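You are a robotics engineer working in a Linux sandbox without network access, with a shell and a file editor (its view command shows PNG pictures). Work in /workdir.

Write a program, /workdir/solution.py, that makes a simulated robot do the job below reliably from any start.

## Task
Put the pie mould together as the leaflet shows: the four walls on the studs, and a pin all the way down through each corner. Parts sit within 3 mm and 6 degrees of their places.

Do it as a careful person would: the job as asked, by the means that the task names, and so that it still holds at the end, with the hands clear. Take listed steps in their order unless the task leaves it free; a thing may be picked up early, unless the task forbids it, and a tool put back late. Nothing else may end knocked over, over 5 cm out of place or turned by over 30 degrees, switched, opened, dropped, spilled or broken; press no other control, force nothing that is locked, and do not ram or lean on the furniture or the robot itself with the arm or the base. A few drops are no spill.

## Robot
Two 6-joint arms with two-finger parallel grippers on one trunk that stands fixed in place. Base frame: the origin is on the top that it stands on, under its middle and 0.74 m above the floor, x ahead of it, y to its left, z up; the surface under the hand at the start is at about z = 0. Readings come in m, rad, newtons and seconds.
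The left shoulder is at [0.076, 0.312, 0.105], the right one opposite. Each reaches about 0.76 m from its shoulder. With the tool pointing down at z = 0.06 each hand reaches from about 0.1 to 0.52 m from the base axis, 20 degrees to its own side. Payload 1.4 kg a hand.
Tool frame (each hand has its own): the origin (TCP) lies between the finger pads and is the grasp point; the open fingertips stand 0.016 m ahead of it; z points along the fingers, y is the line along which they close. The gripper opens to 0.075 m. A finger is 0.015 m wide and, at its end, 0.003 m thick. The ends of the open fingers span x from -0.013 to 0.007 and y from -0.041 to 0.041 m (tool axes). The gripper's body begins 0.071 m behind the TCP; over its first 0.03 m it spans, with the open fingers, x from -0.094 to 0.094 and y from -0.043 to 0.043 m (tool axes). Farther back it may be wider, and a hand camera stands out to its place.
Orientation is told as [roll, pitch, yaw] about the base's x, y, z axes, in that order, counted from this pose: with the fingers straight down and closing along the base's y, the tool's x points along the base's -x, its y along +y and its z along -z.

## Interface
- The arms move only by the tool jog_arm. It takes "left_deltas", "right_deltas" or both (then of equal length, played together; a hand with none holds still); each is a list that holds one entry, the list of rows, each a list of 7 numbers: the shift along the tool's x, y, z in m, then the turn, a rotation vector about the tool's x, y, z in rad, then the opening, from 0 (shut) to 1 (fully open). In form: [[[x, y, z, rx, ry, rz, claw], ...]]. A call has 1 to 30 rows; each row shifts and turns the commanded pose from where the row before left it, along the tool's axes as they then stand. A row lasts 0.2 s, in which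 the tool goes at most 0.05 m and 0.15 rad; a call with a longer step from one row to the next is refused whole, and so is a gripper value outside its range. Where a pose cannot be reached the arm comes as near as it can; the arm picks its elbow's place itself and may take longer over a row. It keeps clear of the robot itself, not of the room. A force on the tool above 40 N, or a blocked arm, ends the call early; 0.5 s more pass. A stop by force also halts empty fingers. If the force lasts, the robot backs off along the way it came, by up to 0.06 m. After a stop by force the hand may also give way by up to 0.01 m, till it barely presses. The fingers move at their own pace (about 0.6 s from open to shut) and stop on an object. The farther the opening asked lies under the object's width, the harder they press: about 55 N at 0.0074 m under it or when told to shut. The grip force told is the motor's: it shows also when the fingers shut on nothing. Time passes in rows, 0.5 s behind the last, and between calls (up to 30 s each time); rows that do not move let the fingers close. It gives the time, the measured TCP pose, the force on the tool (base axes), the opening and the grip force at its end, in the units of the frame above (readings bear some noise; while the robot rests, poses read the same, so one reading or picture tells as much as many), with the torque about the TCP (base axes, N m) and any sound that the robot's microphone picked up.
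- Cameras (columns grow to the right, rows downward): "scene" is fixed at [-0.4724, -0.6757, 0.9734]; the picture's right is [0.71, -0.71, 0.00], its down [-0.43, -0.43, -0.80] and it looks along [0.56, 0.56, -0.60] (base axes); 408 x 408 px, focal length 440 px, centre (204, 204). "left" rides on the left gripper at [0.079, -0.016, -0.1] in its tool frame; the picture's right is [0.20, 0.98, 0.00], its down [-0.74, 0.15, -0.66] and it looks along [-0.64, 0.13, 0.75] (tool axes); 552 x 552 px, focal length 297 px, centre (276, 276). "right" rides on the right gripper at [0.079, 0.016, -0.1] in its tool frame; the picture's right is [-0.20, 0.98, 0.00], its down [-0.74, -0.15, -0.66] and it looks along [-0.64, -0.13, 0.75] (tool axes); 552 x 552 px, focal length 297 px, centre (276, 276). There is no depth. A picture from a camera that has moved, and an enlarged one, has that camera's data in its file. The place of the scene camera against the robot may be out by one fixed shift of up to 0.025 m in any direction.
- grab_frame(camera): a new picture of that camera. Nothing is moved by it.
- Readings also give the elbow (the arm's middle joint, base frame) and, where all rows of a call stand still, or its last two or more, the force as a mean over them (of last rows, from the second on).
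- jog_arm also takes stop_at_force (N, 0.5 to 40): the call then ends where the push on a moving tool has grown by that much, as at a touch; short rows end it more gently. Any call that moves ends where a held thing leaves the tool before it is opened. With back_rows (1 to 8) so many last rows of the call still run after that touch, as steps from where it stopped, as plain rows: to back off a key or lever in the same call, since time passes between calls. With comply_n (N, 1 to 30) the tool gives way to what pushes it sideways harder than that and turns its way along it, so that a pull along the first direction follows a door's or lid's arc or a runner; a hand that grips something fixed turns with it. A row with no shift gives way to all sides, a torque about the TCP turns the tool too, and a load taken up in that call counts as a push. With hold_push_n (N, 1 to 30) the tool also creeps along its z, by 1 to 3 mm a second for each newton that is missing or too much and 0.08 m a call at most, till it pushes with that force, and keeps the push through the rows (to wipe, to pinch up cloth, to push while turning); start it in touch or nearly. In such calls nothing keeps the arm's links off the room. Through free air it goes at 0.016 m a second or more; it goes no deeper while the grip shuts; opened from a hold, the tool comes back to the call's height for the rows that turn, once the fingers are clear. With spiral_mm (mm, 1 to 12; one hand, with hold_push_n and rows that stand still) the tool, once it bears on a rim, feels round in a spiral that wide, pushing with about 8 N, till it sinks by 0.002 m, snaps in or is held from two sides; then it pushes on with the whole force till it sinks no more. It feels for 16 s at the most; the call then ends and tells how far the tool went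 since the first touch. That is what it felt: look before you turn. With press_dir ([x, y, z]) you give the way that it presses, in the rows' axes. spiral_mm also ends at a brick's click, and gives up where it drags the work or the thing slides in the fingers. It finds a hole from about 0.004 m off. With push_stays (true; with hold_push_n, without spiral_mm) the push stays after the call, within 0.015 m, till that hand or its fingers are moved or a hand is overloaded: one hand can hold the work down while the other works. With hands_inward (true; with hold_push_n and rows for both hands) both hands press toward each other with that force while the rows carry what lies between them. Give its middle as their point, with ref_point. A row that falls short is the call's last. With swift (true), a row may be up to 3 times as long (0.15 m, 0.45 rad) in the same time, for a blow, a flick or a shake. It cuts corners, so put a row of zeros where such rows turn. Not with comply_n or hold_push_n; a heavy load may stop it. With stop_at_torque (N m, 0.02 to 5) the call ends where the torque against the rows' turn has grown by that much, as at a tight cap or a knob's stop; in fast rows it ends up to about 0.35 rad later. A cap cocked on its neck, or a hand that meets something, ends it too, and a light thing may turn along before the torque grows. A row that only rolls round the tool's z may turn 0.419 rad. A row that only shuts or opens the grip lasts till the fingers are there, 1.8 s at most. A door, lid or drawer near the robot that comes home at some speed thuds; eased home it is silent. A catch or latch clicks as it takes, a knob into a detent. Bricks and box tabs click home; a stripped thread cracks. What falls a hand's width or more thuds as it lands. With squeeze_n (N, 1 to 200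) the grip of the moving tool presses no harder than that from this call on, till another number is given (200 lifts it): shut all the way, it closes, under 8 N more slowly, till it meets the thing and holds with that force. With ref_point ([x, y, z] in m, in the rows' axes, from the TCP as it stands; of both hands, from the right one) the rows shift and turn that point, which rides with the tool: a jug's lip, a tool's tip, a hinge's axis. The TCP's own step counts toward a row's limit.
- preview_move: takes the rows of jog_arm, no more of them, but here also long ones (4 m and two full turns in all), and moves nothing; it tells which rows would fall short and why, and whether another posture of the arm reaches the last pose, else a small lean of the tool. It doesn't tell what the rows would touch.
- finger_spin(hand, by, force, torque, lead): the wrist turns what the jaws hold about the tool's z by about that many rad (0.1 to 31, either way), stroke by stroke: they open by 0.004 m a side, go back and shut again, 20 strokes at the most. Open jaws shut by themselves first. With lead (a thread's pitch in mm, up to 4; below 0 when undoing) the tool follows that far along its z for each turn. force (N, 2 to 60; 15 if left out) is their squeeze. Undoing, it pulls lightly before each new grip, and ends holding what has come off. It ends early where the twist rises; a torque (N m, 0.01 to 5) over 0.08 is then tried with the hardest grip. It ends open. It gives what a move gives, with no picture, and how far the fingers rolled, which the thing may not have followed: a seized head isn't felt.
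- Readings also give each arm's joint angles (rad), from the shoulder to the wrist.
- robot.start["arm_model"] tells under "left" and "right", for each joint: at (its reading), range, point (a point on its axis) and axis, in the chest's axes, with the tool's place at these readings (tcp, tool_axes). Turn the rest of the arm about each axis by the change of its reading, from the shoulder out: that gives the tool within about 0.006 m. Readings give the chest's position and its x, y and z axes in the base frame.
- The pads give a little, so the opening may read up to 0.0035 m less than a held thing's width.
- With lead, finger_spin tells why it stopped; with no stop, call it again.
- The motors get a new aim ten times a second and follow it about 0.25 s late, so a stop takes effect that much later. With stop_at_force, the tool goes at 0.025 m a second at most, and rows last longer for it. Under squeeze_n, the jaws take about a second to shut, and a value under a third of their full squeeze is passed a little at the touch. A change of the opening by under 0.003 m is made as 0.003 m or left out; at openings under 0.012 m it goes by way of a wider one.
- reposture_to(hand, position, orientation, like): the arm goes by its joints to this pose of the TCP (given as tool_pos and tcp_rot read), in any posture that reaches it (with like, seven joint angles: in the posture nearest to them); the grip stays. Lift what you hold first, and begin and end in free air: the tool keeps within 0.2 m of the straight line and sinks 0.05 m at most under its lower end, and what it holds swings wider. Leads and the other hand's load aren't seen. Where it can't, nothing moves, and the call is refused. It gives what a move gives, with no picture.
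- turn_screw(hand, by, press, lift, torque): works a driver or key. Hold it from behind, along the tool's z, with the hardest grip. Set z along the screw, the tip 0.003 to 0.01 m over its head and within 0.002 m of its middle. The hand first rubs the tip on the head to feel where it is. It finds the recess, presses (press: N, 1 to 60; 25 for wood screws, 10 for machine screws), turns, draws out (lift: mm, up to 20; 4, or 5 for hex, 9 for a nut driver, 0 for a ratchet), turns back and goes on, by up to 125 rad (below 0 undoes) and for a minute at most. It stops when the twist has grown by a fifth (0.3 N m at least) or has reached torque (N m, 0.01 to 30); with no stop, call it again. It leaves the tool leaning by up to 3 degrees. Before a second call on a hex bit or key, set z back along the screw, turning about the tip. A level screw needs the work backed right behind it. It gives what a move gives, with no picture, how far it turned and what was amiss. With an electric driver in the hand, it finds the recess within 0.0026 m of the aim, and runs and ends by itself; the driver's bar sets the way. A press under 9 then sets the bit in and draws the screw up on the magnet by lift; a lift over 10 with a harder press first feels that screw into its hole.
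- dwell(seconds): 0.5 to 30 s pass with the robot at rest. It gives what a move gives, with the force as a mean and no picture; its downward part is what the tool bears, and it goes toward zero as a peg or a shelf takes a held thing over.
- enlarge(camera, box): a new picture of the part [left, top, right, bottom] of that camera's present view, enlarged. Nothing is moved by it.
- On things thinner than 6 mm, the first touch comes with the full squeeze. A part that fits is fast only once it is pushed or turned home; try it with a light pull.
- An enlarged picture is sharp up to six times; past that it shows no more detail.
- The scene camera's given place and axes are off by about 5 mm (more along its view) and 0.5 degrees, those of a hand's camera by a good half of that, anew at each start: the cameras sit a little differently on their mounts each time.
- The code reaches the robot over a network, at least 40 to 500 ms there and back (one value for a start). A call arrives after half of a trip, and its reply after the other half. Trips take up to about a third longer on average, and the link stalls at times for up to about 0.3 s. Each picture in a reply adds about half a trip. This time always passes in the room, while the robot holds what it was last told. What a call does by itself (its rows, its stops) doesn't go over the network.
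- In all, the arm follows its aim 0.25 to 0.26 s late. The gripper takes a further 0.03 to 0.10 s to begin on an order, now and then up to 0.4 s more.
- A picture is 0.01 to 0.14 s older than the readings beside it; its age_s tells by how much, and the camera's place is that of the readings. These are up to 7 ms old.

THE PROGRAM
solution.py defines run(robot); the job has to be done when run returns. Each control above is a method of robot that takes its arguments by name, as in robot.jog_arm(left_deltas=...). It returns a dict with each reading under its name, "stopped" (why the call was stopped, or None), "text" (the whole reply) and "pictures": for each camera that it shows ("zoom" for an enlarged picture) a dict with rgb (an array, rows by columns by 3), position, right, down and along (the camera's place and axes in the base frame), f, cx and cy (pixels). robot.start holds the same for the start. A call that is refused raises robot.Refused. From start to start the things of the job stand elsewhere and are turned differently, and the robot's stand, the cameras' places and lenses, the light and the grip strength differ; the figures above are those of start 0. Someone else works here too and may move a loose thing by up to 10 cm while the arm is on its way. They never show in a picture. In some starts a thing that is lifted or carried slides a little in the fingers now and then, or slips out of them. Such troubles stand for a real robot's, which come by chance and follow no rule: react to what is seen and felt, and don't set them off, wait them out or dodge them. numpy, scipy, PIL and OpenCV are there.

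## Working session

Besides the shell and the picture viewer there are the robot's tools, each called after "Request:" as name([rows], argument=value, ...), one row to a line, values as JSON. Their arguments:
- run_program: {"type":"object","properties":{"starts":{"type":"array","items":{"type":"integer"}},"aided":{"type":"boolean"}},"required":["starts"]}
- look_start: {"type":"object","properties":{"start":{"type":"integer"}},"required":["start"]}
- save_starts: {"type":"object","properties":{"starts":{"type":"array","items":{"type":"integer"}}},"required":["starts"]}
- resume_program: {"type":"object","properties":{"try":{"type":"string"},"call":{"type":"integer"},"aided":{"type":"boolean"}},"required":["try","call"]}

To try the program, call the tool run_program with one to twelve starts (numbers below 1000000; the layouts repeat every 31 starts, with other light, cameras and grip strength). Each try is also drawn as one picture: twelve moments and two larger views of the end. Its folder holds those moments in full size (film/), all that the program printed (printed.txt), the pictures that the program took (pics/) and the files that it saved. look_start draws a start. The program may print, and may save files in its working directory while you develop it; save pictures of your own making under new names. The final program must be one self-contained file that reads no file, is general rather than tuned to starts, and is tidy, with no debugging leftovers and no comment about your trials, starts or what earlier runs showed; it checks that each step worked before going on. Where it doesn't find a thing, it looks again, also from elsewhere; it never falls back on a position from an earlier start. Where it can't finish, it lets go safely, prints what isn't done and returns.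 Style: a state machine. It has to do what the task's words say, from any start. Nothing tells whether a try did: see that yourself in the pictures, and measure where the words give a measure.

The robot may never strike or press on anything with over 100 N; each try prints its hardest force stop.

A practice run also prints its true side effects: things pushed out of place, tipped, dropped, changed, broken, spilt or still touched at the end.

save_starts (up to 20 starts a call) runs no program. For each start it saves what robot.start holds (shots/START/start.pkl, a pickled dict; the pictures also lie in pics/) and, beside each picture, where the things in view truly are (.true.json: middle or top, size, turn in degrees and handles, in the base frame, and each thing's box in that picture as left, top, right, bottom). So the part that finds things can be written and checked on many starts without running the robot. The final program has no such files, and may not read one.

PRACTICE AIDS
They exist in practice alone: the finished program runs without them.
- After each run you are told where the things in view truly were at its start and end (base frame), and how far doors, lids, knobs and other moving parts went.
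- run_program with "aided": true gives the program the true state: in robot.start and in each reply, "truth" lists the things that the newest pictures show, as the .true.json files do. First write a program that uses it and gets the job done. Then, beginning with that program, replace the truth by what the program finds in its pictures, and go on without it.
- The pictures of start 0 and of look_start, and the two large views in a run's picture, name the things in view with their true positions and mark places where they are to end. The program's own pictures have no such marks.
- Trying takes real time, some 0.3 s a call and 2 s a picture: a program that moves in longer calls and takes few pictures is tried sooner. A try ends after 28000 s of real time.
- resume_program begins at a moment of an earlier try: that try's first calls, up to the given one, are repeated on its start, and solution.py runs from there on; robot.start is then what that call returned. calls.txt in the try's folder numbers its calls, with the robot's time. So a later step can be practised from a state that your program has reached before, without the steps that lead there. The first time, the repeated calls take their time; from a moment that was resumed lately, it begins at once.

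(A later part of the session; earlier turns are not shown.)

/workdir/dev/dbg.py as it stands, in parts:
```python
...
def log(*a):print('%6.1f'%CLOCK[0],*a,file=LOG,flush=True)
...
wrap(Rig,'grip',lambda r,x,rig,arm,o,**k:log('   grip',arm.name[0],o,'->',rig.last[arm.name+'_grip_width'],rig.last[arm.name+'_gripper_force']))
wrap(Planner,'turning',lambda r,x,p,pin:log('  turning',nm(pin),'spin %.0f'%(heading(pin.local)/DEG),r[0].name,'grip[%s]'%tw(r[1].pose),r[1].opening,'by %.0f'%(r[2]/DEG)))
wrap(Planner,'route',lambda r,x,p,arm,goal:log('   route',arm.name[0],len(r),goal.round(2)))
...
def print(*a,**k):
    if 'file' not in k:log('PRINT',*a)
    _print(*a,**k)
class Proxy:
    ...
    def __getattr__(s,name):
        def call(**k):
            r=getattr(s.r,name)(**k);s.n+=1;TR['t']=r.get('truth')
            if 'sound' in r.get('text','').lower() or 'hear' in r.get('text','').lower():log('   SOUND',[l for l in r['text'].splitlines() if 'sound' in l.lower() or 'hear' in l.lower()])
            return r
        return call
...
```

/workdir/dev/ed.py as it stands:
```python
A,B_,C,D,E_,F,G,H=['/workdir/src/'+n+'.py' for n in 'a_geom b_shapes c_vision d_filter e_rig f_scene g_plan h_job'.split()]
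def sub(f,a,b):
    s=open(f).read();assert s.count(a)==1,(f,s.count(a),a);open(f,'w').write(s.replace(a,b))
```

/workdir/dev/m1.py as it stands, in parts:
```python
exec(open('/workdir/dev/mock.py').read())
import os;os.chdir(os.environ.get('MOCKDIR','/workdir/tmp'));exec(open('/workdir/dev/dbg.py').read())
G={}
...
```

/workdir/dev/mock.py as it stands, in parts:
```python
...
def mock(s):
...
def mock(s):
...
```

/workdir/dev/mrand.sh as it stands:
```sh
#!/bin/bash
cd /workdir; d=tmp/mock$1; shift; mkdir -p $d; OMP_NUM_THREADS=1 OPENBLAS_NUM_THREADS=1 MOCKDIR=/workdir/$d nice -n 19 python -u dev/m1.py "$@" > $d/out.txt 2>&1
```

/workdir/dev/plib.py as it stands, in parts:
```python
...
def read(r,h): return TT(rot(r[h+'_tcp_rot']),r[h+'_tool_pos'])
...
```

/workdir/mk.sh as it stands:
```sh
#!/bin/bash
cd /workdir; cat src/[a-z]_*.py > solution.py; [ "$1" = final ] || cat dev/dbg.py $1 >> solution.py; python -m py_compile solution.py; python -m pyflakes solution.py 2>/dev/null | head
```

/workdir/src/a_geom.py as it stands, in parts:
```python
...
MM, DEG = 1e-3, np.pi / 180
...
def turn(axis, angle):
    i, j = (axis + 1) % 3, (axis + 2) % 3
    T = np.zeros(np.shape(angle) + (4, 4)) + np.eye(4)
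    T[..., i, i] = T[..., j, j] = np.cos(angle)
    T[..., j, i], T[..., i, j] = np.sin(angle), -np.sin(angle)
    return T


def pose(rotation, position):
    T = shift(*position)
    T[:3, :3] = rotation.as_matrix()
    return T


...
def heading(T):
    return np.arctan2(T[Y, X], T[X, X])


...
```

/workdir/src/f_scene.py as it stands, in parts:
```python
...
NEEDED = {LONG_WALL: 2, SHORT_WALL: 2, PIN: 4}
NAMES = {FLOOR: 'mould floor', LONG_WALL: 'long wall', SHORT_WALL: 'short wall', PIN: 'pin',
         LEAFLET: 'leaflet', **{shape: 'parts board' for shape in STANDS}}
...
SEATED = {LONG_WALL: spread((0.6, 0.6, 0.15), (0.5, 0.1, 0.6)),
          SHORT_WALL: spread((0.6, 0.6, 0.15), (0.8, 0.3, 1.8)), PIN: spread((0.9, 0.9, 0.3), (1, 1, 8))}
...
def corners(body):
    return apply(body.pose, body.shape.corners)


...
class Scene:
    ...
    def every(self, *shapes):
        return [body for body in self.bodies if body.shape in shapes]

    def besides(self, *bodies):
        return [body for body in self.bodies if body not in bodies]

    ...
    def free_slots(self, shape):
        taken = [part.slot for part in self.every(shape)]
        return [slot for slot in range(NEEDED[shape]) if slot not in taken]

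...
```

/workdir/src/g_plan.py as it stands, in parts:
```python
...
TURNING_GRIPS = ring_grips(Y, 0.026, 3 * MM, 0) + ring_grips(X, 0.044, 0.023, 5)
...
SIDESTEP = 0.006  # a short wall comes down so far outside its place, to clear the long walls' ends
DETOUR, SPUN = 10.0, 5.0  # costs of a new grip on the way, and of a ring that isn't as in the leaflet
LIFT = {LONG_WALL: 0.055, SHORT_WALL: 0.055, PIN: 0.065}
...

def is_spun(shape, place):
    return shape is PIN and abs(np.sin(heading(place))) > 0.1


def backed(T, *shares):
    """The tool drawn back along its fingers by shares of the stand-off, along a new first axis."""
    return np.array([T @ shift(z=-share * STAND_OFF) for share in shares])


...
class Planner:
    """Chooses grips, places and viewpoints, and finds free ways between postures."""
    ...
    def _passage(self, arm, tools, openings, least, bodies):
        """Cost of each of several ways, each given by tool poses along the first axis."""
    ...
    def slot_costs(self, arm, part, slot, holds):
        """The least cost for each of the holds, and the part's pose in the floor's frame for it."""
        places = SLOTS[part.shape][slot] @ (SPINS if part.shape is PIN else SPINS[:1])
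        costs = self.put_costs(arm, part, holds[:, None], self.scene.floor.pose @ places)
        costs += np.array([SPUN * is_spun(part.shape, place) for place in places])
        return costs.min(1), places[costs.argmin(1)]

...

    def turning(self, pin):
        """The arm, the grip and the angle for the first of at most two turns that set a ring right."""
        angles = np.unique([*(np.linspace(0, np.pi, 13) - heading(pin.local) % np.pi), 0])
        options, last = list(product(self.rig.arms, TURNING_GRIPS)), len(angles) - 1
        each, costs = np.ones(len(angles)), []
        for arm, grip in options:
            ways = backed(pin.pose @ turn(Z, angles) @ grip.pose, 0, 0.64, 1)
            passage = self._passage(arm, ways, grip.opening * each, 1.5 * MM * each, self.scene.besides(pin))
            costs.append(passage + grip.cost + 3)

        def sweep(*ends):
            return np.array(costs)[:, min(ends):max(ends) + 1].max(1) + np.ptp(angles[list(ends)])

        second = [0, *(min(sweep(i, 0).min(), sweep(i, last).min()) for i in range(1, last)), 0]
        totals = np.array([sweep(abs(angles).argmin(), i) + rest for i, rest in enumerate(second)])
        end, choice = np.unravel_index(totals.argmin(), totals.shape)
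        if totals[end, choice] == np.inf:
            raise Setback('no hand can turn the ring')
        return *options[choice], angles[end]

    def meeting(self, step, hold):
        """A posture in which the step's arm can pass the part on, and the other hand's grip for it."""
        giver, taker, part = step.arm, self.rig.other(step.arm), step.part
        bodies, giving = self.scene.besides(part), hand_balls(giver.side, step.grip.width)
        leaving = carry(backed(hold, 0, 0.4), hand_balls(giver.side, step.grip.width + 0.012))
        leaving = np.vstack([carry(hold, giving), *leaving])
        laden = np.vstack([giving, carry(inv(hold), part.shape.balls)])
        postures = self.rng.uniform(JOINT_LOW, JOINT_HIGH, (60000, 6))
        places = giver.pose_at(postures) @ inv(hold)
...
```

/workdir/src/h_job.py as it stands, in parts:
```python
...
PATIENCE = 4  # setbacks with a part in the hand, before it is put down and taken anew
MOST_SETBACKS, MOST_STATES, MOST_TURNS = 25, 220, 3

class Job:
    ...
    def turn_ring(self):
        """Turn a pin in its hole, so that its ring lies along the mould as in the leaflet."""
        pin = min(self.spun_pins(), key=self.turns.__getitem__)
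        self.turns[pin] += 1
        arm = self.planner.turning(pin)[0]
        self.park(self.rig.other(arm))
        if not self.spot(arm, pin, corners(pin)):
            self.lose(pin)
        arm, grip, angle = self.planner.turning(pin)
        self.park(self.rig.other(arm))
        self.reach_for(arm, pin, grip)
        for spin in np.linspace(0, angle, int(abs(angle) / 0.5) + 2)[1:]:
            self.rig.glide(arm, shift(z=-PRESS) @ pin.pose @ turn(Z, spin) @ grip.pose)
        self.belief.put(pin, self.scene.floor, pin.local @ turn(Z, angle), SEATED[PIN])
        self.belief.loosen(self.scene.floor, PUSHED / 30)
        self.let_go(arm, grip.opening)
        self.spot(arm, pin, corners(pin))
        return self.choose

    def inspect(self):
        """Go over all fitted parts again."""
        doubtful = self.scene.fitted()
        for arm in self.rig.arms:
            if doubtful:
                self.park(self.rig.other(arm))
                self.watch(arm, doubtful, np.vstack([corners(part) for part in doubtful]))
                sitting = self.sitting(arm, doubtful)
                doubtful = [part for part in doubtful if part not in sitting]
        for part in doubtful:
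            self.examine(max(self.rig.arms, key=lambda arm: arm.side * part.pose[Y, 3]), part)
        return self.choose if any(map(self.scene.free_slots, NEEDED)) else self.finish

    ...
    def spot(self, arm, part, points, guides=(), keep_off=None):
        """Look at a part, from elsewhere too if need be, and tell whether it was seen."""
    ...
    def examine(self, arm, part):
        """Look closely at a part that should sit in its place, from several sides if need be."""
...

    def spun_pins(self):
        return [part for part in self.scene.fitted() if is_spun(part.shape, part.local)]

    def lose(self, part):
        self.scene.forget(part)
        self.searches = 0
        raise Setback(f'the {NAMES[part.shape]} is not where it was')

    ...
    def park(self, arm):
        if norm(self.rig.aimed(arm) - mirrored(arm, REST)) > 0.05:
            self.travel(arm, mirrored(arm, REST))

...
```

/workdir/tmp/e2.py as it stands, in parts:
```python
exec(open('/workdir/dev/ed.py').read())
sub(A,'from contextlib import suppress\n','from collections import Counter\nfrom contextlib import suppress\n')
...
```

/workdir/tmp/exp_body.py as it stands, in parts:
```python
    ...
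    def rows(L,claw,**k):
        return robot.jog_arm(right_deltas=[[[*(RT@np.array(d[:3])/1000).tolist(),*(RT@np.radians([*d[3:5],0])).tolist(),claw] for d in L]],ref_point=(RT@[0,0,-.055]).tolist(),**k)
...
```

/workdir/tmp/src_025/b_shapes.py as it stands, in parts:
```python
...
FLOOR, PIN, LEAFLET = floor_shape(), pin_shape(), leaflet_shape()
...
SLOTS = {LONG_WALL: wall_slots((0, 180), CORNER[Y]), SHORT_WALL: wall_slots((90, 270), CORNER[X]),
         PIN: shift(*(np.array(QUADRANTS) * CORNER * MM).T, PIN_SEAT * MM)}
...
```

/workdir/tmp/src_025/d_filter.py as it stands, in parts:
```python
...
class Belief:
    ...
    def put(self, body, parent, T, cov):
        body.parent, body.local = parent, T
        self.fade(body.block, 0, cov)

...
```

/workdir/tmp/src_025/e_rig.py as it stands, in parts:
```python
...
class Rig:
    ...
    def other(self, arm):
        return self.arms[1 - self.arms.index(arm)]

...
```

```bash
cd /workdir; for s in 119 106 154; do echo == $s; sed -n '/TURN_RING/,$p' runs/028_start$s/log.txt | cut -c1-140 | head -70; done
```

```text
== 119
 626.2 TURN_RING
 626.2   turning pin11 spin -90 left grip[-7.8 0.0 6.5 0.0 135.0 0.0] 0.026 by -60
 626.2    route r 1 [-0.8  -0.5   1.85  1.45 -0.   -0.  ]
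 632.0    route l 1 [-1.05 -0.16  1.95  1.06  0.48  1.32]
 635.5    v105 l x1.9 floor0 q0.51 n378 d[-0.2 -1.0 -0.1 -0.1 -0.0 -0.2] 
 635.5    v105 l x1.9 pin11 q0.68 n55 d[-0.4 1.4 -0.3 0.7 -0.2 -3.8] 
 635.5   turning pin11 spin -94 left grip[-7.8 0.0 6.5 0.0 135.0 0.0] 0.026 by -56
 635.5    route l 1 [-1.13 -0.64  2.42  0.67  0.34  0.36]
 640.7    v106 l x1.0 pin11 q0.61 n42 d[-1.1 -0.6 -1.6 -0.1 0.4 0.5] 
 643.1    glide l miss [ 1.2 -0.5 -1.7] 0.3deg F [-2.  1. -4.]
 644.5    glide l miss [ 0.7 -0.1 -2.3] 0.5deg F [ 0.  0. -0.]
 645.9    glide l miss [ 0.2 -0.6 -0.1] 0.1deg F [0. 0. 0.]
 648.3    glide l miss [-0.5  1.8 -1.3] 0.5deg F [-1.  2. -1.]
 649.7    glide l miss [ 0.1 -0.7  1. ] 0.4deg F [ 0. -1.  0.]
 651.1    grip l 0 -> 0.0032 54.1
 654.2    glide l miss [-0.4 -0.6  2.8] 0.6deg F [-2.  1.  1.]
 657.2    glide l miss [-0.1 -0.4  2.4] 0.6deg F [1. 0. 2.]
 658.6    grip l 0.026 -> 0.0262 0.1
 661.0    glide l miss [0.4 0.1 0.2] 0.2deg F [-0.  0.  0.]
 661.0    route l 1 [-1.14  0.17  1.61  1.27  0.12 -0.22]
 665.7    v107 l x1.6 floor0 q0.54 n827 d[-1.5 -0.4 0.7 -0.3 -0.0 0.1] 
 665.7    v107 l x1.6 pin11 q0.60 n52 d[1.1 -0.0 -0.1 1.1 -0.1 -0.3] 
 665.7 TURN_RING
 665.7   turning pin11 spin -150 right grip[0.0 7.8 6.5 100.8 100.8 -41.8] 0.044 by -30
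 665.7    route l 1 [ 0.8  -0.5   1.85  1.45  0.    0.  ]
 673.1    route r 1 [ 0.64 -0.22  2.18  1.   -0.69  0.89]
 677.5    v108 r x2.2 floor0 q0.57 n449 d[0.4 0.3 0.0 0.1 -0.2 0.3] 
 677.5    v108 r x2.2 pin11 q0.58 n57 d[0.2 0.4 -0.5 -0.5 0.2 1.9] 
 677.5   turning pin11 spin -148 right grip[0.0 7.8 6.5 100.8 100.8 -41.8] 0.044 by -32
 677.5    route r 2 [ 1.1  -0.22  2.1   0.76 -0.66 -1.  ]
 684.4    v109 r x1.0 pin11 q0.69 n50 d[-1.0 -0.7 -0.1 -0.2 0.1 0.2] 
 686.6    glide r miss [-1.1  0.7 -2.2] 0.3deg F [-0. -3. -1.]
 688.0    glide r miss [-1.   1.1 -1.6] 0.2deg F [ 1.  0. -0.]
 689.5    glide r miss [-0.5  0.8 -1.5] 0.1deg F [1. 0. 1.]
 691.9    glide r miss [-0.  -0.3 -1.1] 0.2deg F [-1. -1. -0.]
 693.3    grip r 0 -> 0.0209 53.8
 695.5    glide r miss [-0.5  0.6  2.1] 0.5deg F [-1. -2.  0.]
 697.7    glide r miss [-0.7  0.7  2.1] 0.7deg F [ 0. -2.  0.]
 699.3    grip r 0.044 -> 0.0439 0.1
 701.8    glide r miss [0.  0.2 1.3] 0.3deg F [2. 4. 1.]
 701.8    route r 2 [ 0.86 -0.22  2.07  0.92 -0.56  0.69]
 707.3    v110 r x2.1 floor0 q0.55 n397 d[1.3 -0.8 -0.3 -0.1 0.1 -0.2] 
 707.3    v110 r x2.1 pin11 q0.66 n54 d[0.2 -1.2 0.0 -1.9 -0.1 0.4] 
 707.3 INSPECT
 707.3    route r 1 [-0.8  -0.5   1.85  1.45 -0.   -0.  ]
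 712.8    route l 1 [-0.06 -0.01  2.26  1.25  0.98 -1.23]
 719.8    v111 l x1.0 floor0 q0.63 n969 d[-2.3 -0.4 0.8 -0.1 0.5 -0.1] 
 719.8    sits v111 short4 False q0.62 n184 d[-1.2 -0.3 2.8 0.2 0.0 -0.0] spin -90
 719.8    sits v111 short5 True q0.56 n124 d[0.1 0.0 0.7 0.4 -0.3 -0.1] spin 90
 719.8    sits v111 long6 True q0.64 n216 d[0.0 -0.3 0.3 -0.6 0.4 -0.5] spin 0
 719.8    sits v111 long7 True q0.78 n86 d[-0.2 -0.0 0.0 -0.1 -0.1 -0.2] spin -180
 719.8    sits v111 pin8 True q0.60 n56 d[0.3 0.2 -0.3 0.4 0.2 -2.0] spin 180
 719.8    sits v111 pin9 True q0.68 n55 d[-0.2 -0.3 -0.6 -0.6 0.3 -2.1] spin 0
 719.8    sits v111 pin10 True q0.74 n54 d[-0.3 0.0 -0.1 -0.3 0.1 3.3] spin 0
 719.8    sits v111 pin11 True q0.68 n57 d[-0.0 -0.0 1.9 0.1 0.0 0.4] spin -179
 719.8    route l 1 [ 0.8  -0.5   1.85  1.45  0.    0.  ]
 725.5    route r 1 [ 0.59  0.14  1.56  1.18 -0.32  0.92]
 730.2    v112 r x2.3 floor0 q0.63 n428 d[-1.0 1.3 1.0 0.4 -0.0 -0.0] 
 730.2    sits v112 short4 True q0.68 n136 d[0.2 0.2 0.1 0.3 -0.1 -0.2] spin -90
 730.2 FINISH
 730.2    route r 1 [-0.8  -0.5   1.85  1.45 -0.   -0.  ]
 734.9 PRINT The pie mould is put together.
 734.9 cpu 168.97071078
== 106
 730.8 TURN_RING
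 730.8   turning pin8 spin 90 right grip[-2.5 0.0 8.5 0.0 180.0 0.0] 0.026 by 90
 730.8    route l 1 [ 0.8  -0.5   1.85  1.45  0.    0.  ]
 736.8    route r 1 [ 0.58  0.09  1.75  1.2  -0.32  0.43]
 740.3    v121 r x1.8 floor0 q0.61 n743 d[-0.8 -2.1 1.0 -0.2 0.3 0.0] 
 740.3    v121 r x1.8 pin8 q0.59 n55 d[-0.6 -0.2 -0.1 1.1 -0.1 -1.9] 
 740.3   turning pin8 spin 88 right grip[-2.5 0.0 8.5 0.0 180.0 0.0] 0.026 by 92
 740.3    route r 1 [ 0.83  0.04  1.73  1.39 -0.01  1.78]
 745.1    v122 r x1.0 pin8 q0.61 n37 d[0.5 -4.0 -0.6 -1.1 0.1 -0.1] 
 747.4    glide r miss [-1.8 -0.5 -0.1] 0.2deg F [-0. -2. -0.]
 748.8    glide r miss [0.1 1.1 1.1] 0.2deg F [ 0. -0.  0.]
 751.2    glide r miss [-1.7 -1.2 -1.2] 0.3deg F [-1. -2.  0.]
 752.5    glide r miss [-0.3 -0.4 -0.1] 0.1deg F [ 0. -1.  0.]
 753.9    grip r 0 -> 0.0033 53.9
 756.5    glide r miss [0.6 0.9 2.3] 0.8deg F [-1. -0.  1.]
 759.1    glide r miss [1.2 0.8 2.3] 0.7deg F [4. 4. 4.]
 761.7    glide r miss [0.2 1.1 2.2] 0.7deg F [0. 0. 0.]
 764.3    glide r miss [0.1 0.9 2.1] 0.3deg F [2. 2. 3.]
 765.7    grip r 0.026 -> 0.0264 0.0
 767.9    glide r miss [ 0.4 -1.  -0.9] 0.2deg F [-3. -5. -2.]
 767.9    route r 1 [ 0.82  0.21  1.52  1.4  -0.28 -0.63]
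 771.0    v123 r x2.0 floor0 q0.48 n412 d[-0.9 -0.2 -0.0 -0.2 0.2 -0.1] 
 771.0    v123 r x2.0 pin8 q0.54 n52 d[-0.9 -0.7 -0.2 0.9 -0.0 1.9] 
 771.0 INSPECT
 771.0    route r 1 [-0.8  -0.5   1.85  1.45 -0.   -0.  ]
 778.0    route l 1 [-0.6   0.07  1.74  0.87  0.48  0.1 ]
 784.5    v124 l x1.0 floor0 q0.49 n865 d[0.7 -1.3 0.5 -0.6 0.2 0.3] 
 784.5    sits v124 long4 True q0.75 n74 d[0.2 0.5 -0.8 1.0 0.4 0.5] spin 0
 784.5    sits v124 short5 False q0.52 n117 d[-0.4 -0.4 2.7 0.7 -1.0 -0.2] spin 90
 784.5    sits v124 short6 True q0.64 n126 d[0.4 -0.7 1.3 0.5 0.6 0.6] spin -90
 784.5    sits v124 long7 True q0.59 n292 d[-0.5 -0.1 0.3 0.3 0.0 -0.2] spin -180
 784.5    sits v124 pin8 True q0.53 n54 d[-0.3 0.2 -0.6 0.1 -0.0 0.3] spin -178
 784.5    sits v124 pin9 True q0.69 n53 d[-0.0 0.2 0.3 0.5 -0.4 -7.3] spin 0
 784.5    sits v124 pin10 True q0.59 n57 d[-0.1 -0.3 0.2 -0.5 0.0 -9.8] spin 180
 784.5    sits v124 pin11 True q0.76 n56 d[-0.5 0.2 -0.4 -0.1 -0.0 5.5] spin 0
 784.5    route l 1 [ 0.8  -0.5   1.85  1.45  0.    0.  ]
 791.0    route r 1 [ 0.31 -0.11  1.92  0.9  -0.45  1.77]
 794.9    v125 r x2.4 floor0 q0.65 n487 d[-1.8 -1.7 2.2 0.2 0.1 -0.2] 
 794.9    sits v125 short5 True q0.67 n107 d[-0.1 0.0 -0.2 -0.2 -0.1 -0.4] spin 90
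 794.9 FINISH
 794.9    route r 1 [-0.8  -0.5   1.85  1.45 -0.   -0.  ]
 799.2 PRINT The pie mould is put together.
 799.2 cpu 225.841496235
== 154
 594.9 TURN_RING
 594.9   turning pin9 spin -90 right grip[7.8 0.0 6.5 166.3 0.0 -68.9] 0.026 by 75
 594.9    route l 1 [ 0.8  -0.5   1.85  1.45  0.    0.  ]
 601.0    route r 2 [ 1.17  0.15  1.54  1.28 -0.29 -0.65]
 605.1    v112 r x1.8 floor0 q0.56 n211 d[-1.4 0.5 0.6 0.2 0.0 0.4] 
 605.1    v112 r x1.8 pin9 q0.57 n48 d[-0.0 -0.6 -0.2 -0.8 0.5 1.9] 
 605.1   turning pin9 spin -88 right grip[7.8 0.0 6.5 166.3 0.0 -68.9] 0.026 by 73
 605.1    route r 2 [ 1.34 -0.51  2.37  0.55  0.07  0.04]
 610.0    v113 r x1.0 pin9 q0.74 n33 d[-1.0 -0.7 1.1 0.3 0.3 -0.8] 
 611.8    glide r miss [-1.1 -1.5 -3.1] 0.3deg F [0. 1. 0.]
 613.0    glide r miss [-1.3 -0.7 -1.4] 0.2deg F [1. 3. 1.]
 614.2    glide r miss [-0.6  0.2 -0.2] 0.1deg F [-2. -0. -2.]
 616.4    glide r miss [-1.  -1.4 -1.2] 0.1deg F [-0. -2. -2.]
 617.6    glide r miss [-0.5  0.   0.3] 0.1deg F [-0.  0.  0.]
 618.9    grip r 0 -> 0.0032 52.4
 621.5    glide r miss [1.  0.4 3.2] 0.2deg F [-1. -1.  3.]
 624.1    glide r miss [1.6 0.5 3. ] 0.4deg F [-1. -3.  1.]
 626.7    glide r miss [1.6 0.4 3.3] 1.0deg F [-1. -1.  2.]
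 627.9    grip r 0.026 -> 0.0262 0.0
 630.1    glide r miss [ 0.5  0.4 -0.5] 0.3deg F [1. 2. 1.]
 630.1    route r 1 [ 0.91 -0.11  1.99  0.96 -0.41  0.08]
 634.6    v114 r x1.9 floor0 q0.43 n364 d[-1.2 3.0 -1.0 0.2 -0.1 0.8] 
 634.6    v114 r x1.9 pin9 q0.60 n55 d[0.2 -0.1 0.0 -0.6 0.5 -5.5] 
 634.6 TURN_RING
 634.6 PRINT Setback in turn_ring: no hand can turn the ring.
 634.6 RECOVER
 634.6 TURN_RING
 634.6   turning pin9 spin -21 right grip[-2.5 0.0 8.5 0.0 180.0 0.0] 0.026 by 21
 634.6    route r 1 [ 0.92 -0.09  1.99  0.96 -0.39  0.53]
 640.9    v115 r x1.9 floor0 q0.44 n377 d[0.2 1.7 -0.5 0.5 0.0 0.1] 
 640.9    v115 r x1.9 pin9 q0.51 n57 d[-0.3 0.5 -0.1 1.4 0.2 1.8] 
 640.9   turning pin9 spin -19 right grip[-2.5 0.0 8.5 0.0 180.0 0.0] 0.026 by 19
 640.9    route r 2 [1.18 0.14 1.63 1.41 0.01 1.84]
 647.6    v116 r x1.0 pin9 q0.64 n34 d[0.7 1.5 0.5 0.4 -0.2 0.5] 
 649.5    glide r miss [-2.2 -2.  -2.6] 0.5deg F [ 1. -2. -1.]
 650.7    glide r miss [-0.3  0.6  0.2] 0.3deg F [-0.  0.  0.]
 652.9    glide r miss [-0.2 -0.5 -1.5] 0.2deg F [-1. -2. -1.]
 654.1    grip r 0 -> 0.0032 51.7
 656.6    glide r miss [-0.6  0.3  1.6] 0.4deg F [2. 3. 2.]
 657.8    grip r 0.026 -> 0.0262 0.0
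 660.0    glide r miss [-0.4  0.2 -1.9] 0.1deg F [0. 0. 0.]
 660.0    route r 2 [ 0.75  0.3   1.73  1.1  -0.83  0.22]
 664.3    v117 r x1.7 floor0 q0.47 n288 d[0.4 -0.2 -1.0 0.3 -0.1 -0.7] 
 664.3    v117 r x1.7 pin9 q0.65 n55 d[-0.0 -1.0 0.0 0.2 -0.8 -1.2] 
 664.3 TURN_RING
 664.3 PRINT Setback in turn_ring: no hand can turn the ring.
 664.3 RECOVER
 664.3 TURN_RING
 664.3 PRINT Setback in turn_ring: no hand can turn the ring.
 664.3 RECOVER
 664.3 INSPECT
 664.3    route r 1 [-0.8  -0.5   1.85  1.45 -0.   -0.  ]
 671.1    route l 1 [-0.55  0.19  1.68  1.2   0.72 -1.06]
 677.7    v118 l x1.0 floor0 q0.59 n798 d[0.9 0.0 -0.1 -0.0 -0.0 0.3] 
 677.7    sits v118 long4 True q0.57 n200 d[-0.5 0.0 0.7 -0.1 0.1 -0.2] spin -0
 677.7    sits v118 long5 True q0.74 n72 d[-0.3 -0.3 -0.4 -0.3 0.0 -0.2] spin 180
 677.7    sits v118 short6 False q0.64 n154 d[-0.8 -1.0 2.6 -0.1 0.3 0.6] spin -90
 677.7    sits v118 short7 True q0.68 n153 d[0.9 -0.8 1.2 -0.4 0.2 1.3] spin 90
 677.7    sits v118 pin8 True q0.72 n43 d[0.2 0.4 -0.8 -0.3 -0.1 -1.8] spin 0
 677.7    sits v118 pin9 True q0.56 n50 d[-0.3 0.3 1.9 -0.2 0.1 1.1] spin -1
 677.7    sits v118 pin10 True q0.75 n45 d[0.3 0.7 -0.3 0.1 -0.2 1.2] spin -90
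 677.7    sits v118 pin11 True q0.68 n56 d[-0.7 -0.1 0.1 0.5 0.4 -2.7] spin 180
 677.7    route l 1 [ 0.8  -0.5   1.85  1.45  0.    0.  ]
 682.4    route r 1 [ 0.08  0.29  1.79  1.13 -0.64  0.11]
 686.4    v119 r x1.6 floor0 q0.51 n474 d[-0.3 0.6 1.8 0.0 0.3 0.3] 
 686.4    sits v119 short6 True q0.56 n155 d[-0.5 -0.1 -0.6 -0.3 0.5 0.4] spin -90
 686.4 FINISH
 686.4    route r 1 [-0.8  -0.5   1.85  1.45 -0.   -0.  ]
 691.5 PRINT The pie mould is put together.
 691.5 PRINT Rings that lie otherwise than in the leaflet: 1
```

```bash
cd /workdir; grep -B22 -A45 "PRINT Setback in fetch" runs/028_start125/log.txt | cut -c1-160
```

```text
  33.8    found floor0 [0.271 0.034 0.007] yaw -136 tilt -0 None on None
  33.8    found parts board1 [0.337 0.317 0.022] yaw 1 tilt 0 None on None
  33.8    found parts board2 [ 0.341 -0.298  0.02 ] yaw -17 tilt -0 None on None
  33.8    found leaflet3 [0.649 0.289 0.127] yaw -3 tilt 1 None on None
  33.8    found long4 [ 0.454 -0.229  0.044] yaw -5 tilt -0 None on None
  33.8    found long5 [0.388 0.318 0.045] yaw 91 tilt -0 None on None
  33.8    found short6 [ 0.462 -0.381  0.043] yaw -145 tilt -0 None on None
  33.8    found short7 [0.453 0.297 0.045] yaw -120 tilt 1 None on None
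  33.8    found pin8 [ 0.293 -0.319  0.052] yaw 76 tilt 0 None on parts board2
  33.8    found pin9 [0.297 0.352 0.053] yaw 89 tilt -0 None on parts board1
  33.8    found pin10 [ 0.24  -0.356  0.052] yaw 76 tilt 0 None on parts board2
  33.8    found pin11 [0.256 0.402 0.054] yaw 88 tilt -0 None on parts board1
  33.8 FETCH long4 right slot 1 cost 0.4 grip[-4.1 0.4 52.5 0.0 165.0 0.0] 0.034
  33.8    route r 1 [-0.2  -0.21  2.09  0.73 -0.63 -0.84]
  67.2    v14 r x1.7 long4 q0.62 n188 d[-0.8 2.4 1.1 0.5 0.1 0.4] 
  67.2   grasp right long4 grip[-4.1 0.4 52.5 0.0 165.0 0.0] 0.034 up
  67.2    route r 1 [0.18 0.31 1.5  1.05 0.03 0.26]
  71.5    v15 r x1.0 long4 q0.62 n220 d[-0.1 -0.5 -0.2 -0.5 -0.2 -0.3] 
  73.8    glide r miss [-0.6 -0.5 -1. ] 0.0deg F [-2. -1. -1.]
  76.1    glide r miss [-0.3  0.2  0.4] 0.2deg F [0. 0. 0.]
  77.5    grip r 0 -> 0.0026 56.3
  79.8    STOP stopped in row 6 (right hand): the held thing left the tool; the commanded pose is now the measured one
  79.8 PRINT Setback in fetch: stopped in row 6 (right hand): the held thing left the tool; the commanded pose is now the measured one.
  79.8 RECOVER
  79.8 PRINT Setback in recover: the long wall is not where it was.
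  79.8 RECOVER
  79.8 SURVEY
  79.8    route r 1 [-0.8  -0.5   1.85  1.45 -0.   -0.  ]
 116.1    found floor0 [0.272 0.033 0.007] yaw -136 tilt -0 None on None
 116.1    found parts board1 [0.338 0.316 0.022] yaw 1 tilt 0 None on None
 116.1    found parts board2 [ 0.341 -0.299  0.02 ] yaw -17 tilt 0 None on None
 116.1    found leaflet3 [0.649 0.289 0.127] yaw -3 tilt 1 None on None
 116.1    found long5 [0.388 0.318 0.045] yaw 91 tilt -0 None on None
 116.1    found short6 [ 0.462 -0.381  0.043] yaw -145 tilt -0 None on None
 116.1    found short7 [0.453 0.297 0.045] yaw -120 tilt 1 None on None
 116.1    found pin8 [ 0.293 -0.321  0.052] yaw 76 tilt 0 None on parts board2
 116.1    found pin9 [0.297 0.351 0.053] yaw 89 tilt -0 None on parts board1
 116.1    found pin10 [ 0.24  -0.357  0.052] yaw 76 tilt 0 None on parts board2
 116.1    found pin11 [0.257 0.4   0.054] yaw 88 tilt -0 None on parts board1
 116.1    found long12 [ 0.45  -0.229  0.044] yaw -6 tilt 0 None on None
 116.1 FETCH long12 right slot 1 cost 0.4 grip[-4.1 0.4 52.5 0.0 165.0 0.0] 0.034
 116.1    route r 1 [-0.38  0.3   1.71  1.   -0.79  0.4 ]
 141.4    v30 r x1.4 long12 q0.58 n175 d[-1.6 1.9 1.1 -0.3 0.2 0.1] 
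 141.4   grasp right long12 grip[-4.1 0.4 52.5 0.0 165.0 0.0] 0.034 up
 141.4    route r 2 [0.2  0.3  1.52 1.05 0.05 0.3 ]
 145.8    v31 r x1.0 long12 q0.58 n226 d[0.0 -0.8 0.3 0.1 -0.3 -0.0] 
 148.0    glide r miss [ 0.3  0.2 -0.4] 0.2deg F [ 0.  1. -0.]
 150.3    glide r miss [-0.7 -0.2 -0.7] 0.2deg F [-1.  0.  0.]
 151.6    grip r 0 -> 0.0026 56.1
 154.0    glide r miss [-2.8 -0.  -6.7] 1.1deg F [ 0.  0. -2.]
 154.0    v32 r x1.0 long12 q0.68 n145 d[1.0 1.0 -0.3 -0.1 -0.3 -0.2] hold[-0.5 0.7 0.7 0.0 -0.4 0.0]
 154.0 LINE_UP long12 right slot 1 cost 0.4 grip[-4.1 0.4 52.5 0.0 165.0 0.0] 0.034
 154.0    route r 1 [1.12 0.43 1.27 1.18 0.04 0.34]
 158.5    v33 r x1.0 floor0 q0.82 n155 d[0.9 -1.9 0.8 -0.2 -0.0 -0.0] 
 158.5    v33 r x1.0 long12 q0.66 n142 d[0.2 0.4 -0.0 0.2 -0.1 0.0] hold[-0.6 0.8 0.8 -0.0 -0.6 0.0]
 161.1    glide r miss [-0.9 -3.8 -7.5] 1.4deg F [ 1.  1. -2.]
 162.5    glide r miss [ 0.4 -0.  -2.7] 0.4deg F [ 2.  3. -1.]
 164.0    glide r miss [ 0.1 -0.9 -0.8] 0.3deg F [ 0. -1. -2.]
 165.4    glide r miss [-0.  -0.7 -0.6] 0.3deg F [ 1. -0. -2.]
 166.7    glide r miss [-0.2 -0.6 -0.7] 0.3deg F [ 0. -1. -2.]
 168.1    glide r miss [ 0.3 -0.4 -0.9] 0.2deg F [-1. -1. -4.]
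 168.1    route l 1 [0.16 0.03 1.87 1.31 0.7  1.4 ]
 176.2    v34 l x2.7 floor0 q0.55 n174 d[1.6 1.2 2.9 0.2 -0.0 0.1] 
 176.2    v34 l x2.7 long12 q0.69 n281 d[-0.0 0.3 1.0 0.2 0.9 0.0] hold[-0.9 0.8 0.4 0.0 0.3 0.0]
 176.2    v35 r x1.0 floor0 q0.75 n151 d[-0.4 -0.5 0.5 -0.2 0.2 -0.1] 
 176.2    v35 r x1.0 long12 q0.69 n142 d[0.5 0.2 0.2 0.0 -0.6 0.0] hold[-1.0 0.9 0.1 0.0 -0.4 0.0]
 176.2 LOWER
 180.2    glide r miss [-0.4  0.9  3.7] 0.4deg F [ 2.  4. -1.]
```

```bash
cd /workdir; cat > tmp/t3.py <<'E'
exec(open('/workdir/dev/mock.py').read())
np.set_printoptions(precision=1)
sc=mock(30);P=Planner(sc);fl=sc.floor
for sh in NEEDED:
    for i,b in enumerate(sc.every(sh)):
        sc.belief.put(b,fl,SLOTS[sh][i],SEATED[sh]);b.slot=i
p=sc.every(PIN)[0];print(p.pose[:3,3])
ang=np.linspace(0,np.pi,13);e=np.ones(13);print(ang/DEG)
for arm in sc.rig.arms:
    for g in TURNING_GRIPS:
        w=backed(p.pose@turn(Z,ang)@g.pose,0,.64,1)
        c=P._passage(arm,w,g.opening*e,.0015*e,sc.besides(p))
        if (c<np.inf).any():print(arm.name,g.opening,'lean %.0f'%(np.arccos(-g.pose[2,2])/DEG),c)
E
python tmp/t3.py; grep -n "pin10" runs/028_start154/log.txt | grep -v " v[0-9]" | cut -c1-150
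```

```text
[ 0.1 -0.1  0.1]
[  0.  15.  30.  45.  60.  75.  90. 105. 120. 135. 150. 165. 180.]
left 0.026 lean 30 [inf inf inf 0.7 0.5 inf inf inf inf inf inf inf inf]
left 0.026 lean 45 [inf inf inf 0.7 0.4 0.3 0.5 1.4 inf inf inf inf inf]
left 0.026 lean 15 [inf inf 1.1 0.6 0.8 inf inf inf inf inf inf inf inf]
left 0.026 lean 0 [inf 2.5 1.1 1.  2.7 inf inf inf inf inf inf inf inf]
left 0.044 lean 30 [inf inf inf inf inf inf inf inf inf 0.6 0.2 inf inf]
left 0.044 lean 45 [inf inf inf inf inf inf inf inf inf 0.3 0.1 0.2 0.5]
left 0.044 lean 15 [inf inf inf inf inf inf inf inf 0.8 0.3 0.5 inf inf]
left 0.044 lean 0 [inf inf inf inf inf inf inf 2.5 0.8 0.6 2.4 inf inf]
left 0.044 lean 45 [0.5 1.4 inf inf inf inf inf inf inf inf inf inf inf]
right 0.026 lean 15 [inf inf inf inf inf inf inf inf inf inf 1.2 inf inf]
right 0.026 lean 30 [1.3 inf inf inf inf inf inf inf inf inf inf inf inf]
right 0.026 lean 15 [inf inf inf 3.1 inf inf inf inf inf inf inf inf inf]
right 0.026 lean 0 [inf inf inf 0.8 0.7 1.5 inf inf inf inf inf inf inf]
right 0.026 lean 15 [inf inf inf inf inf inf 1.5 1.4 inf inf inf inf inf]
right 0.026 lean 30 [inf inf inf inf inf inf inf 1.6 1.3 0.9 0.9 1.  1.3]
right 0.026 lean 45 [inf inf inf inf inf inf inf inf inf 1.3 0.8 1.1 inf]
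right 0.044 lean 15 [1.5 1.4 inf inf inf inf inf inf inf inf inf inf inf]
right 0.044 lean 30 [inf 1.7 1.4 0.9 0.5 1.  1.3 inf inf inf inf inf inf]
right 0.044 lean 45 [inf inf inf 0.9 0.6 1.1 inf inf inf inf inf inf inf]
right 0.044 lean 15 [inf inf inf inf 1.1 inf inf inf inf 2.9 inf inf inf]
right 0.044 lean 0 [inf inf inf inf inf inf inf inf inf 0.4 0.4 1.5 inf]
right 0.044 lean 15 [inf inf inf inf inf inf inf inf inf inf inf inf 1.5]
12:  30.0    found pin10 [ 0.257 -0.37   0.052] yaw 91 tilt -0 None on parts board1
396: 529.0 FETCH pin10 right slot 0 cost 7.1 grip[4.6 0.0 8.3 178.5 0.0 -23.5] 0.026
401: 539.5   grasp right pin10 grip[4.6 0.0 8.3 178.5 0.0 -23.5] 0.026 up
412: 556.8 LINE_UP pin10 right slot 0 cost 7.1 grip[4.6 0.0 8.3 178.5 0.0 -23.5] 0.026
```

```bash
cd /workdir; cat > tmp/e3.py <<'E'
exec(open('/workdir/dev/ed.py').read())
s=open(G).read();a=s.index('    def turning(self, pin):');b=s.index('    def meeting(self, step, hold):')
s=s[:a]+'''    def turning(self, pin):
        """The arm, the grip and the angle for the first of the turns that set a ring right, if any do."""
        angles = np.unique([*(np.linspace(0, np.pi, 13) - heading(pin.local) % np.pi), 0])
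        options, each = list(product(self.rig.arms, TURNING_GRIPS)), np.ones(len(angles))
        for self.daring in (0, 2 * MM):
            costs = np.array([
                self._passage(arm, backed(pin.pose @ turn(Z, angles) @ grip.pose, 0, 0.64, 1),
                              grip.opening * each, 1.5 * MM * each, self.scene.besides(pin)) + grip.cost
                for arm, grip in options])
            turns = np.array([[costs[:, min(i, j):max(i, j) + 1].max(1) + 3 + abs(a - b)
                               for j, b in enumerate(angles)] for i, a in enumerate(angles)])
            remaining = np.r_[0, np.inf * each[2:], 0]
            for _ in range(2):
                remaining = np.minimum(remaining, (turns.min(2) + remaining).min(1))
            totals = turns[abs(angles).argmin()] + remaining[:, None]
            if totals.min() < np.inf:
                end, choice = np.unravel_index(totals.argmin(), totals.shape)
                return *options[choice], angles[end]
        return None

'''+s[b:]
open(G,'w').write(s)
sub(G,'DETOUR, SPUN = 10.0, 5.0  # costs of a new grip on the way, and of a ring that isn\'t as in the leaflet','DETOUR, SPUN = 10.0, 4.0  # costs of a new grip on the way, and of a ring that has to be turned later')
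sub(G,'''def is_spun(shape, place):
    return shape is PIN and abs(np.sin(heading(place))) > 0.1
''','''def spin_cost(shape, place):
    """0, except for a pin whose ring doesn't lie along the mould as in the leaflet."""
    across = abs(np.sin(heading(place)))
    return SPUN + 2 * across if shape is PIN and across > 0.09 else 0
''')
sub(G,'SPUN * is_spun(part.shape, place) for','spin_cost(part.shape, place) for')
sub(H,'if is_spun(part.shape, part.local)]','if spin_cost(part.shape, part.local)]')
sub(H,'''        arm = self.planner.turning(pin)[0]
        self.park(self.rig.other(arm))
        if not self.spot(arm, pin, corners(pin)):
            self.lose(pin)
        arm, grip, angle = self.planner.turning(pin)
''','''        plan = self.planner.turning(pin)
        arm = plan[0] if plan else self.nearer_arm(pin)
        self.park(self.rig.other(arm))
        if not self.spot(arm, pin, corners(pin)):
            self.lose(pin)
        plan = self.planner.turning(pin)
        if not plan:
            return self.choose
        arm, grip, angle = plan
''')
sub(H,'self.examine(max(self.rig.arms, key=lambda arm: arm.side * part.pose[Y, 3]), part)','self.examine(self.nearer_arm(part), part)')
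sub(H,'''    def spun_pins(self):''','''    def nearer_arm(self, part):
        return max(self.rig.arms, key=lambda arm: arm.side * part.pose[Y, 3])

    def spun_pins(self):''')
sub(H,'MOST_TURNS = 25, 220, 3','MOST_TURNS = 25, 220, 4')
sub('/workdir/dev/dbg.py',"lambda r,x,p,pin:log('  turning'","lambda r,x,p,pin:log('  turning none') if not r else log('  turning'")
E
python tmp/e3.py
cat > dev/inject.py <<'E'


# ---- development: drop parts on purpose, to try the recovery
class Proxy(Proxy):
    def __init__(s,r):
        super().__init__(r);s.rng=np.random.default_rng(int(abs(r.start['pictures']['left']['position'][0])*1e6)+int(r.start['pictures']['left']['rgb'].sum()))
        s.plan={};s.count=Counter();s.last=None;s.ctx=None
        for sh,n in NEEDED.items():
            if sh is PIN or s.rng.random()<.6:s.plan[sh,int(s.rng.integers(n))]=str(s.rng.choice(WHERE))
        log('INJECT',{(NAMES[k[0]],k[1]):v for k,v in s.plan.items()})
    def jog_arm(s,**k):
        send=Proxy.__mro__[1].__getattr__(s,'jog_arm')
        for arm in JOB.rig.arms:
            n=arm.name+'_deltas'
            if arm.load and n in k:
                sh=arm.load.shape;idx=(sh,NEEDED[sh]-len(JOB.scene.free_slots(sh)));w=s.plan.get(idx)
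                st=[f.name for f in traceback.extract_stack()];rows=k[n][0]
                hit=(w=='lift' and 'fetch' in st and 'ease_out' not in st and 'glide' in st) or (w=='carry' and 'line_up' in st and 'travel' in st and len(rows)>4) or (w=='hover' and 'line_up' in st and 'settle' in st)
                if hit:
                    del s.plan[idx];cut=max(1,int(len(rows)*s.rng.uniform(*((.3,.8) if w!='carry' else (.15,.8)))))
                    r=send(**{n:[rows[:cut]+[[0]*6+[.2]]*2+[[0]*7]*3]});r=dict(r);r['stopped']='INJECTED %s: the held thing left the tool'%w;return r
        return send(**k)
WHERE=['lift','lift','carry','hover']
E
./mk.sh dev/inject.py; (dev/mrand.sh A 30 26 &  dev/mrand.sh B 13 1014; wait); cat tmp/mockA/out.txt tmp/mockB/out.txt; grep -h "=====\|turning\|PRINT S\|ARMS\|SELF" tmp/mock[AB]/log.txt
```

```text
The pie mould is put together.
30 sim 416 cpu 68 pics 95
The pie mould is put together.
26 sim 440 cpu 68 pics 97
The pie mould is put together.
13 sim 461 cpu 86 pics 99
The pie mould is put together.
1014 sim 518 cpu 127 pics 111
   0.0 ===== 30
 415.6 ===== 26
 372.4   turning pin8 spin -150 left grip[2.5 0.0 8.5 180.0 0.0 0.0] 0.026 by -30
 379.6   turning pin8 spin -150 left grip[2.5 0.0 8.5 180.0 0.0 0.0] 0.026 by -30
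 400.8   turning pin10 spin -150 right grip[0.0 7.8 6.5 100.8 100.8 -41.8] 0.044 by -30
 408.0   turning pin10 spin -150 right grip[0.0 7.8 6.5 100.8 100.8 -41.8] 0.044 by -30
   0.0 ===== 13
 423.0   turning pin10 spin 150 right grip[-4.6 0.0 8.3 0.0 165.0 0.0] 0.026 by 30
 431.4   turning pin10 spin 150 right grip[-4.6 0.0 8.3 0.0 165.0 0.0] 0.026 by 30
 460.6 ===== 1014
```

Request:
run_program(starts=[95,96,97,98], aided=true)

```text
start 95: the program ran to its end; ended at 1148 s after 484 calls; force stops 0; side effects: none; picture: runs/029_start95/film.png
truly, at the start (base frame, m): mould floor middle [0.323, 0.038, 0.009], turned 163.0 degrees; long mould wall middle [0.398, 0.336, 0.043], turned -90.0 degrees; short mould wall middle [0.428, 0.173, 0.031], turned 176.0 degrees; long mould wall middle [0.218, -0.255, 0.043], turned 98.0 degrees; short mould wall middle [0.402, -0.09, 0.007], turned -156.0 degrees; mould pin middle [0.286, -0.341, 0.051], turned -75.0 degrees; mould pin middle [0.26, -0.4, 0.051], turned -75.0 degrees; dark mould parts board middle [0.316, -0.298, 0.021], turned -75.0 degrees; pale mould parts board middle [0.31, 0.325, 0.021], turned -90.0 degrees; mould leaflet middle [0.609, 0.341, 0.133], turned -92.0 degrees; press leaflet middle [0.135, -0.369, -0.179], turned 180.0 degrees
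truly, at the end (base frame, m): mould floor middle [0.323, 0.039, 0.009], turned 163.0 degrees; long mould wall middle [0.335, 0.081, 0.037], turned 163.0 degrees; short mould wall middle [0.418, 0.009, 0.037], turned 72.0 degrees; mould pin middle [0.25, 0.341, 0.016], turned -120.0 degrees; long mould wall middle [0.309, -0.004, 0.037], turned -17.0 degrees; short mould wall middle [0.226, 0.068, 0.037], turned -107.0 degrees; mould pin middle [0.43, 0.051, 0.053], turned -17.0 degrees; pale mould parts board middle [0.31, 0.325, 0.021], turned -90.0 degrees; dark mould parts board middle [0.316, -0.298, 0.021], turned -75.0 degrees; press leaflet middle [0.135, -0.369, -0.179], turned 180.0 degrees; mould leaflet middle [0.609, 0.341, 0.133], turned -92.0 degrees
Setback in fetch: stopped in row 8 (left hand): the held thing left the tool; the commanded pose is now the measured one.
Setback in recover: the short wall is not where it was.
Setback in fetch: the fingers missed the short wall.
Setback in fetch: the short wall is not where it was.
Setback in line_up: INJECTED carry: the held thing left the tool.
Setback in recover: the pin is not where it was.
Setback in line_up: the pin has turned in the fingers.
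Setback in turn_ring: the pin is not where it was.
Setback in fetch: the fingers missed the pin.
Setback in fetch: the fingers missed the pin.
Setback in fetch: no hand can get at the pin.
Setback in choose: no hand can get at the pin.
Setback in choose: no hand can get at the pin.
Setback in choose: no hand can get at the pin.
Setback in choose: no hand can get at the pin.
Setback in choose: no hand can get at the pin.
Setback in choose: no hand can get at the pin.
Setback in choose: no hand can get at the pin.
Setback in choose: no hand can get at the pin.
Setback in choose: no hand can get at the pin.
Setback in choose: no hand can get at the pin.
Setback in choose: no hand can get at the pin.
Setback in choose: no hand can get at the pin.
Setback in choose: no hand can get at the pin.
Setback in choose: no hand can get at the pin.
Not in place: 1 of 4 pins

start 96: the program ran to its end; ended at 1068 s after 445 calls; force stops 0; side effects: none; picture: runs/029_start96/film.png
truly, at the start (base frame, m): mould floor middle [0.398, -0.053, 0.009], turned 4.0 degrees; long mould wall middle [0.426, 0.281, 0.043], turned 72.0 degrees; short mould wall middle [0.304, 0.16, 0.043], turned -118.0 degrees; mould pin middle [0.278, 0.314, 0.051], turned -92.0 degrees; mould pin middle [0.24, 0.366, 0.051], turned -92.0 degrees; long mould wall middle [0.419, -0.332, 0.043], turned -75.0 degrees; short mould wall middle [0.456, -0.205, 0.043], turned 103.0 degrees; mould pin middle [0.34, -0.387, 0.051], turned -75.0 degrees; mould pin middle [0.314, -0.446, 0.051], turned -75.0 degrees; dark mould parts board middle [0.37, -0.344, 0.021], turned -75.0 degrees; pale mould parts board middle [0.316, 0.277, 0.021], turned -92.0 degrees; mould leaflet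 middle [0.6, 0.318, 0.133], turned -86.0 degrees
truly, at the end (base frame, m): mould floor middle [0.398, -0.053, 0.009], turned 4.0 degrees; long mould wall middle [0.401, -0.098, 0.037], turned 4.0 degrees; short mould wall middle [0.297, -0.061, 0.037], turned -85.0 degrees; mould pin middle [0.295, -0.018, 0.053], turned -175.0 degrees; mould pin middle [0.302, -0.103, 0.053], turned -175.0 degrees; long mould wall middle [0.394, -0.009, 0.037], turned -176.0 degrees; short mould wall middle [0.497, -0.046, 0.037], turned 94.0 degrees; mould pin middle [0.493, -0.003, 0.053], turned 4.0 degrees; mould pin middle [0.499, -0.089, 0.053], turned 4.0 degrees; pale mould parts board middle [0.316, 0.277, 0.021], turned -92.0 degrees; dark mould parts board middle [0.37, -0.344, 0.021], turned -75.0 degrees; mould leaflet middle [0.6, 0.318, 0.133], turned -86.0 degrees
Setback in fetch: INJECTED lift: the held thing left the tool.
Setback in recover: the long wall is not where it was.
Setback in fetch: INJECTED lift: the held thing left the tool.
Setback in recover: the pin is not where it was.
The pie mould is put together.

start 97: the program ran to its end; ended at 836 s after 391 calls; force stops 0; side effects: none; picture: runs/029_start97/film.png
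truly, at the start (base frame, m): mould floor middle [0.23, -0.025, 0.009], turned 132.0 degrees; long mould wall middle [0.34, 0.276, 0.043], turned -90.0 degrees; short mould wall middle [0.423, 0.081, 0.031], turned -79.0 degrees; long mould wall middle [0.45, -0.265, 0.043], turned 159.0 degrees; short mould wall middle [0.18, -0.459, 0.01], turned 108.0 degrees; mould pin middle [0.332, -0.392, 0.051], turned -90.0 degrees; mould pin middle [0.292, -0.441, 0.051], turned -90.0 degrees; dark mould parts board middle [0.372, -0.358, 0.021], turned -90.0 degrees; pale mould parts board middle [0.29, 0.275, 0.021], turned -90.0 degrees; mould leaflet middle [0.591, 0.279, 0.133], turned -89.0 degrees
truly, at the end (base frame, m): mould floor middle [0.23, -0.025, 0.009], turned 132.0 degrees; long mould wall middle [0.262, 0.004, 0.037], turned 131.0 degrees; short mould wall middle [0.163, 0.05, 0.037], turned -139.0 degrees; mould pin middle [0.326, -0.07, 0.053], turned 131.0 degrees; mould pin middle [0.263, -0.128, 0.053], turned 131.0 degrees; long mould wall middle [0.196, -0.056, 0.037], turned -48.0 degrees; short mould wall middle [0.295, -0.1, 0.037], turned 42.0 degrees; mould pin middle [0.132, 0.02, 0.053], turned 133.0 degrees; mould pin middle [0.196, 0.077, 0.053], turned 131.0 degrees; pale mould parts board middle [0.289, 0.276, 0.021], turned -90.0 degrees; dark mould parts board middle [0.372, -0.358, 0.021], turned -90.0 degrees; mould leaflet middle [0.591, 0.279, 0.133], turned -89.0 degrees
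Setback in fetch: INJECTED lift: the held thing left the tool.
Setback in recover: the short wall is not where it was.
Setback in fetch: INJECTED lift: the held thing left the tool.
Setback in recover: the pin is not where it was.
The pie mould is put together.

start 98: the program ran to its end; ended at 1002 s after 440 calls; force stops 0; side effects: none; picture: runs/029_start98/film.png
truly, at the start (base frame, m): mould floor middle [0.31, 0.041, 0.009], turned 47.0 degrees; long mould wall middle [0.362, 0.327, 0.043], turned -91.0 degrees; short mould wall middle [0.217, 0.24, 0.043], turned -170.0 degrees; mould pin middle [0.272, 0.365, 0.051], turned -91.0 degrees; mould pin middle [0.233, 0.416, 0.051], turned -91.0 degrees; long mould wall middle [0.502, -0.319, 0.017], turned -116.0 degrees; short mould wall middle [0.195, -0.162, 0.043], turned -34.0 degrees; pale mould parts board middle [0.312, 0.328, 0.021], turned -91.0 degrees; dark mould parts board middle [0.318, -0.27, 0.021], turned -94.0 degrees; mould leaflet middle [0.597, 0.347, 0.133], turned -93.0 degrees
truly, at the end (base frame, m): mould floor middle [0.31, 0.041, 0.009], turned 47.0 degrees; long mould wall middle [0.278, 0.072, 0.037], turned -133.0 degrees; short mould wall middle [0.378, 0.115, 0.037], turned 137.0 degrees; mould pin middle [0.346, 0.143, 0.053], turned -133.0 degrees; mould pin middle [0.408, 0.084, 0.053], turned -133.0 degrees; long mould wall middle [0.343, 0.01, 0.037], turned 47.0 degrees; short mould wall middle [0.241, -0.032, 0.037], turned -43.0 degrees; mould pin middle [0.274, -0.061, 0.053], turned -132.0 degrees; mould pin middle [0.211, -0.001, 0.053], turned 47.0 degrees; pale mould parts board middle [0.312, 0.328, 0.021], turned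 -91.0 degrees; dark mould parts board middle [0.318, -0.27, 0.021], turned -94.0 degrees; mould leaflet middle [0.597, 0.347, 0.133], turned -93.0 degrees
Setback in fetch: INJECTED lift: the held thing left the tool.
Setback in recover: the long wall is not where it was.
Setback in line_up: INJECTED carry: the held thing left the tool.
Setback in recover: the pin is not where it was.
Setback in hand_over: stopped in row 2 (left hand): the held thing left the tool; the commanded pose is now the measured one.
Setback in recover: the pin is not where it was.
The pie mould is put together.
```

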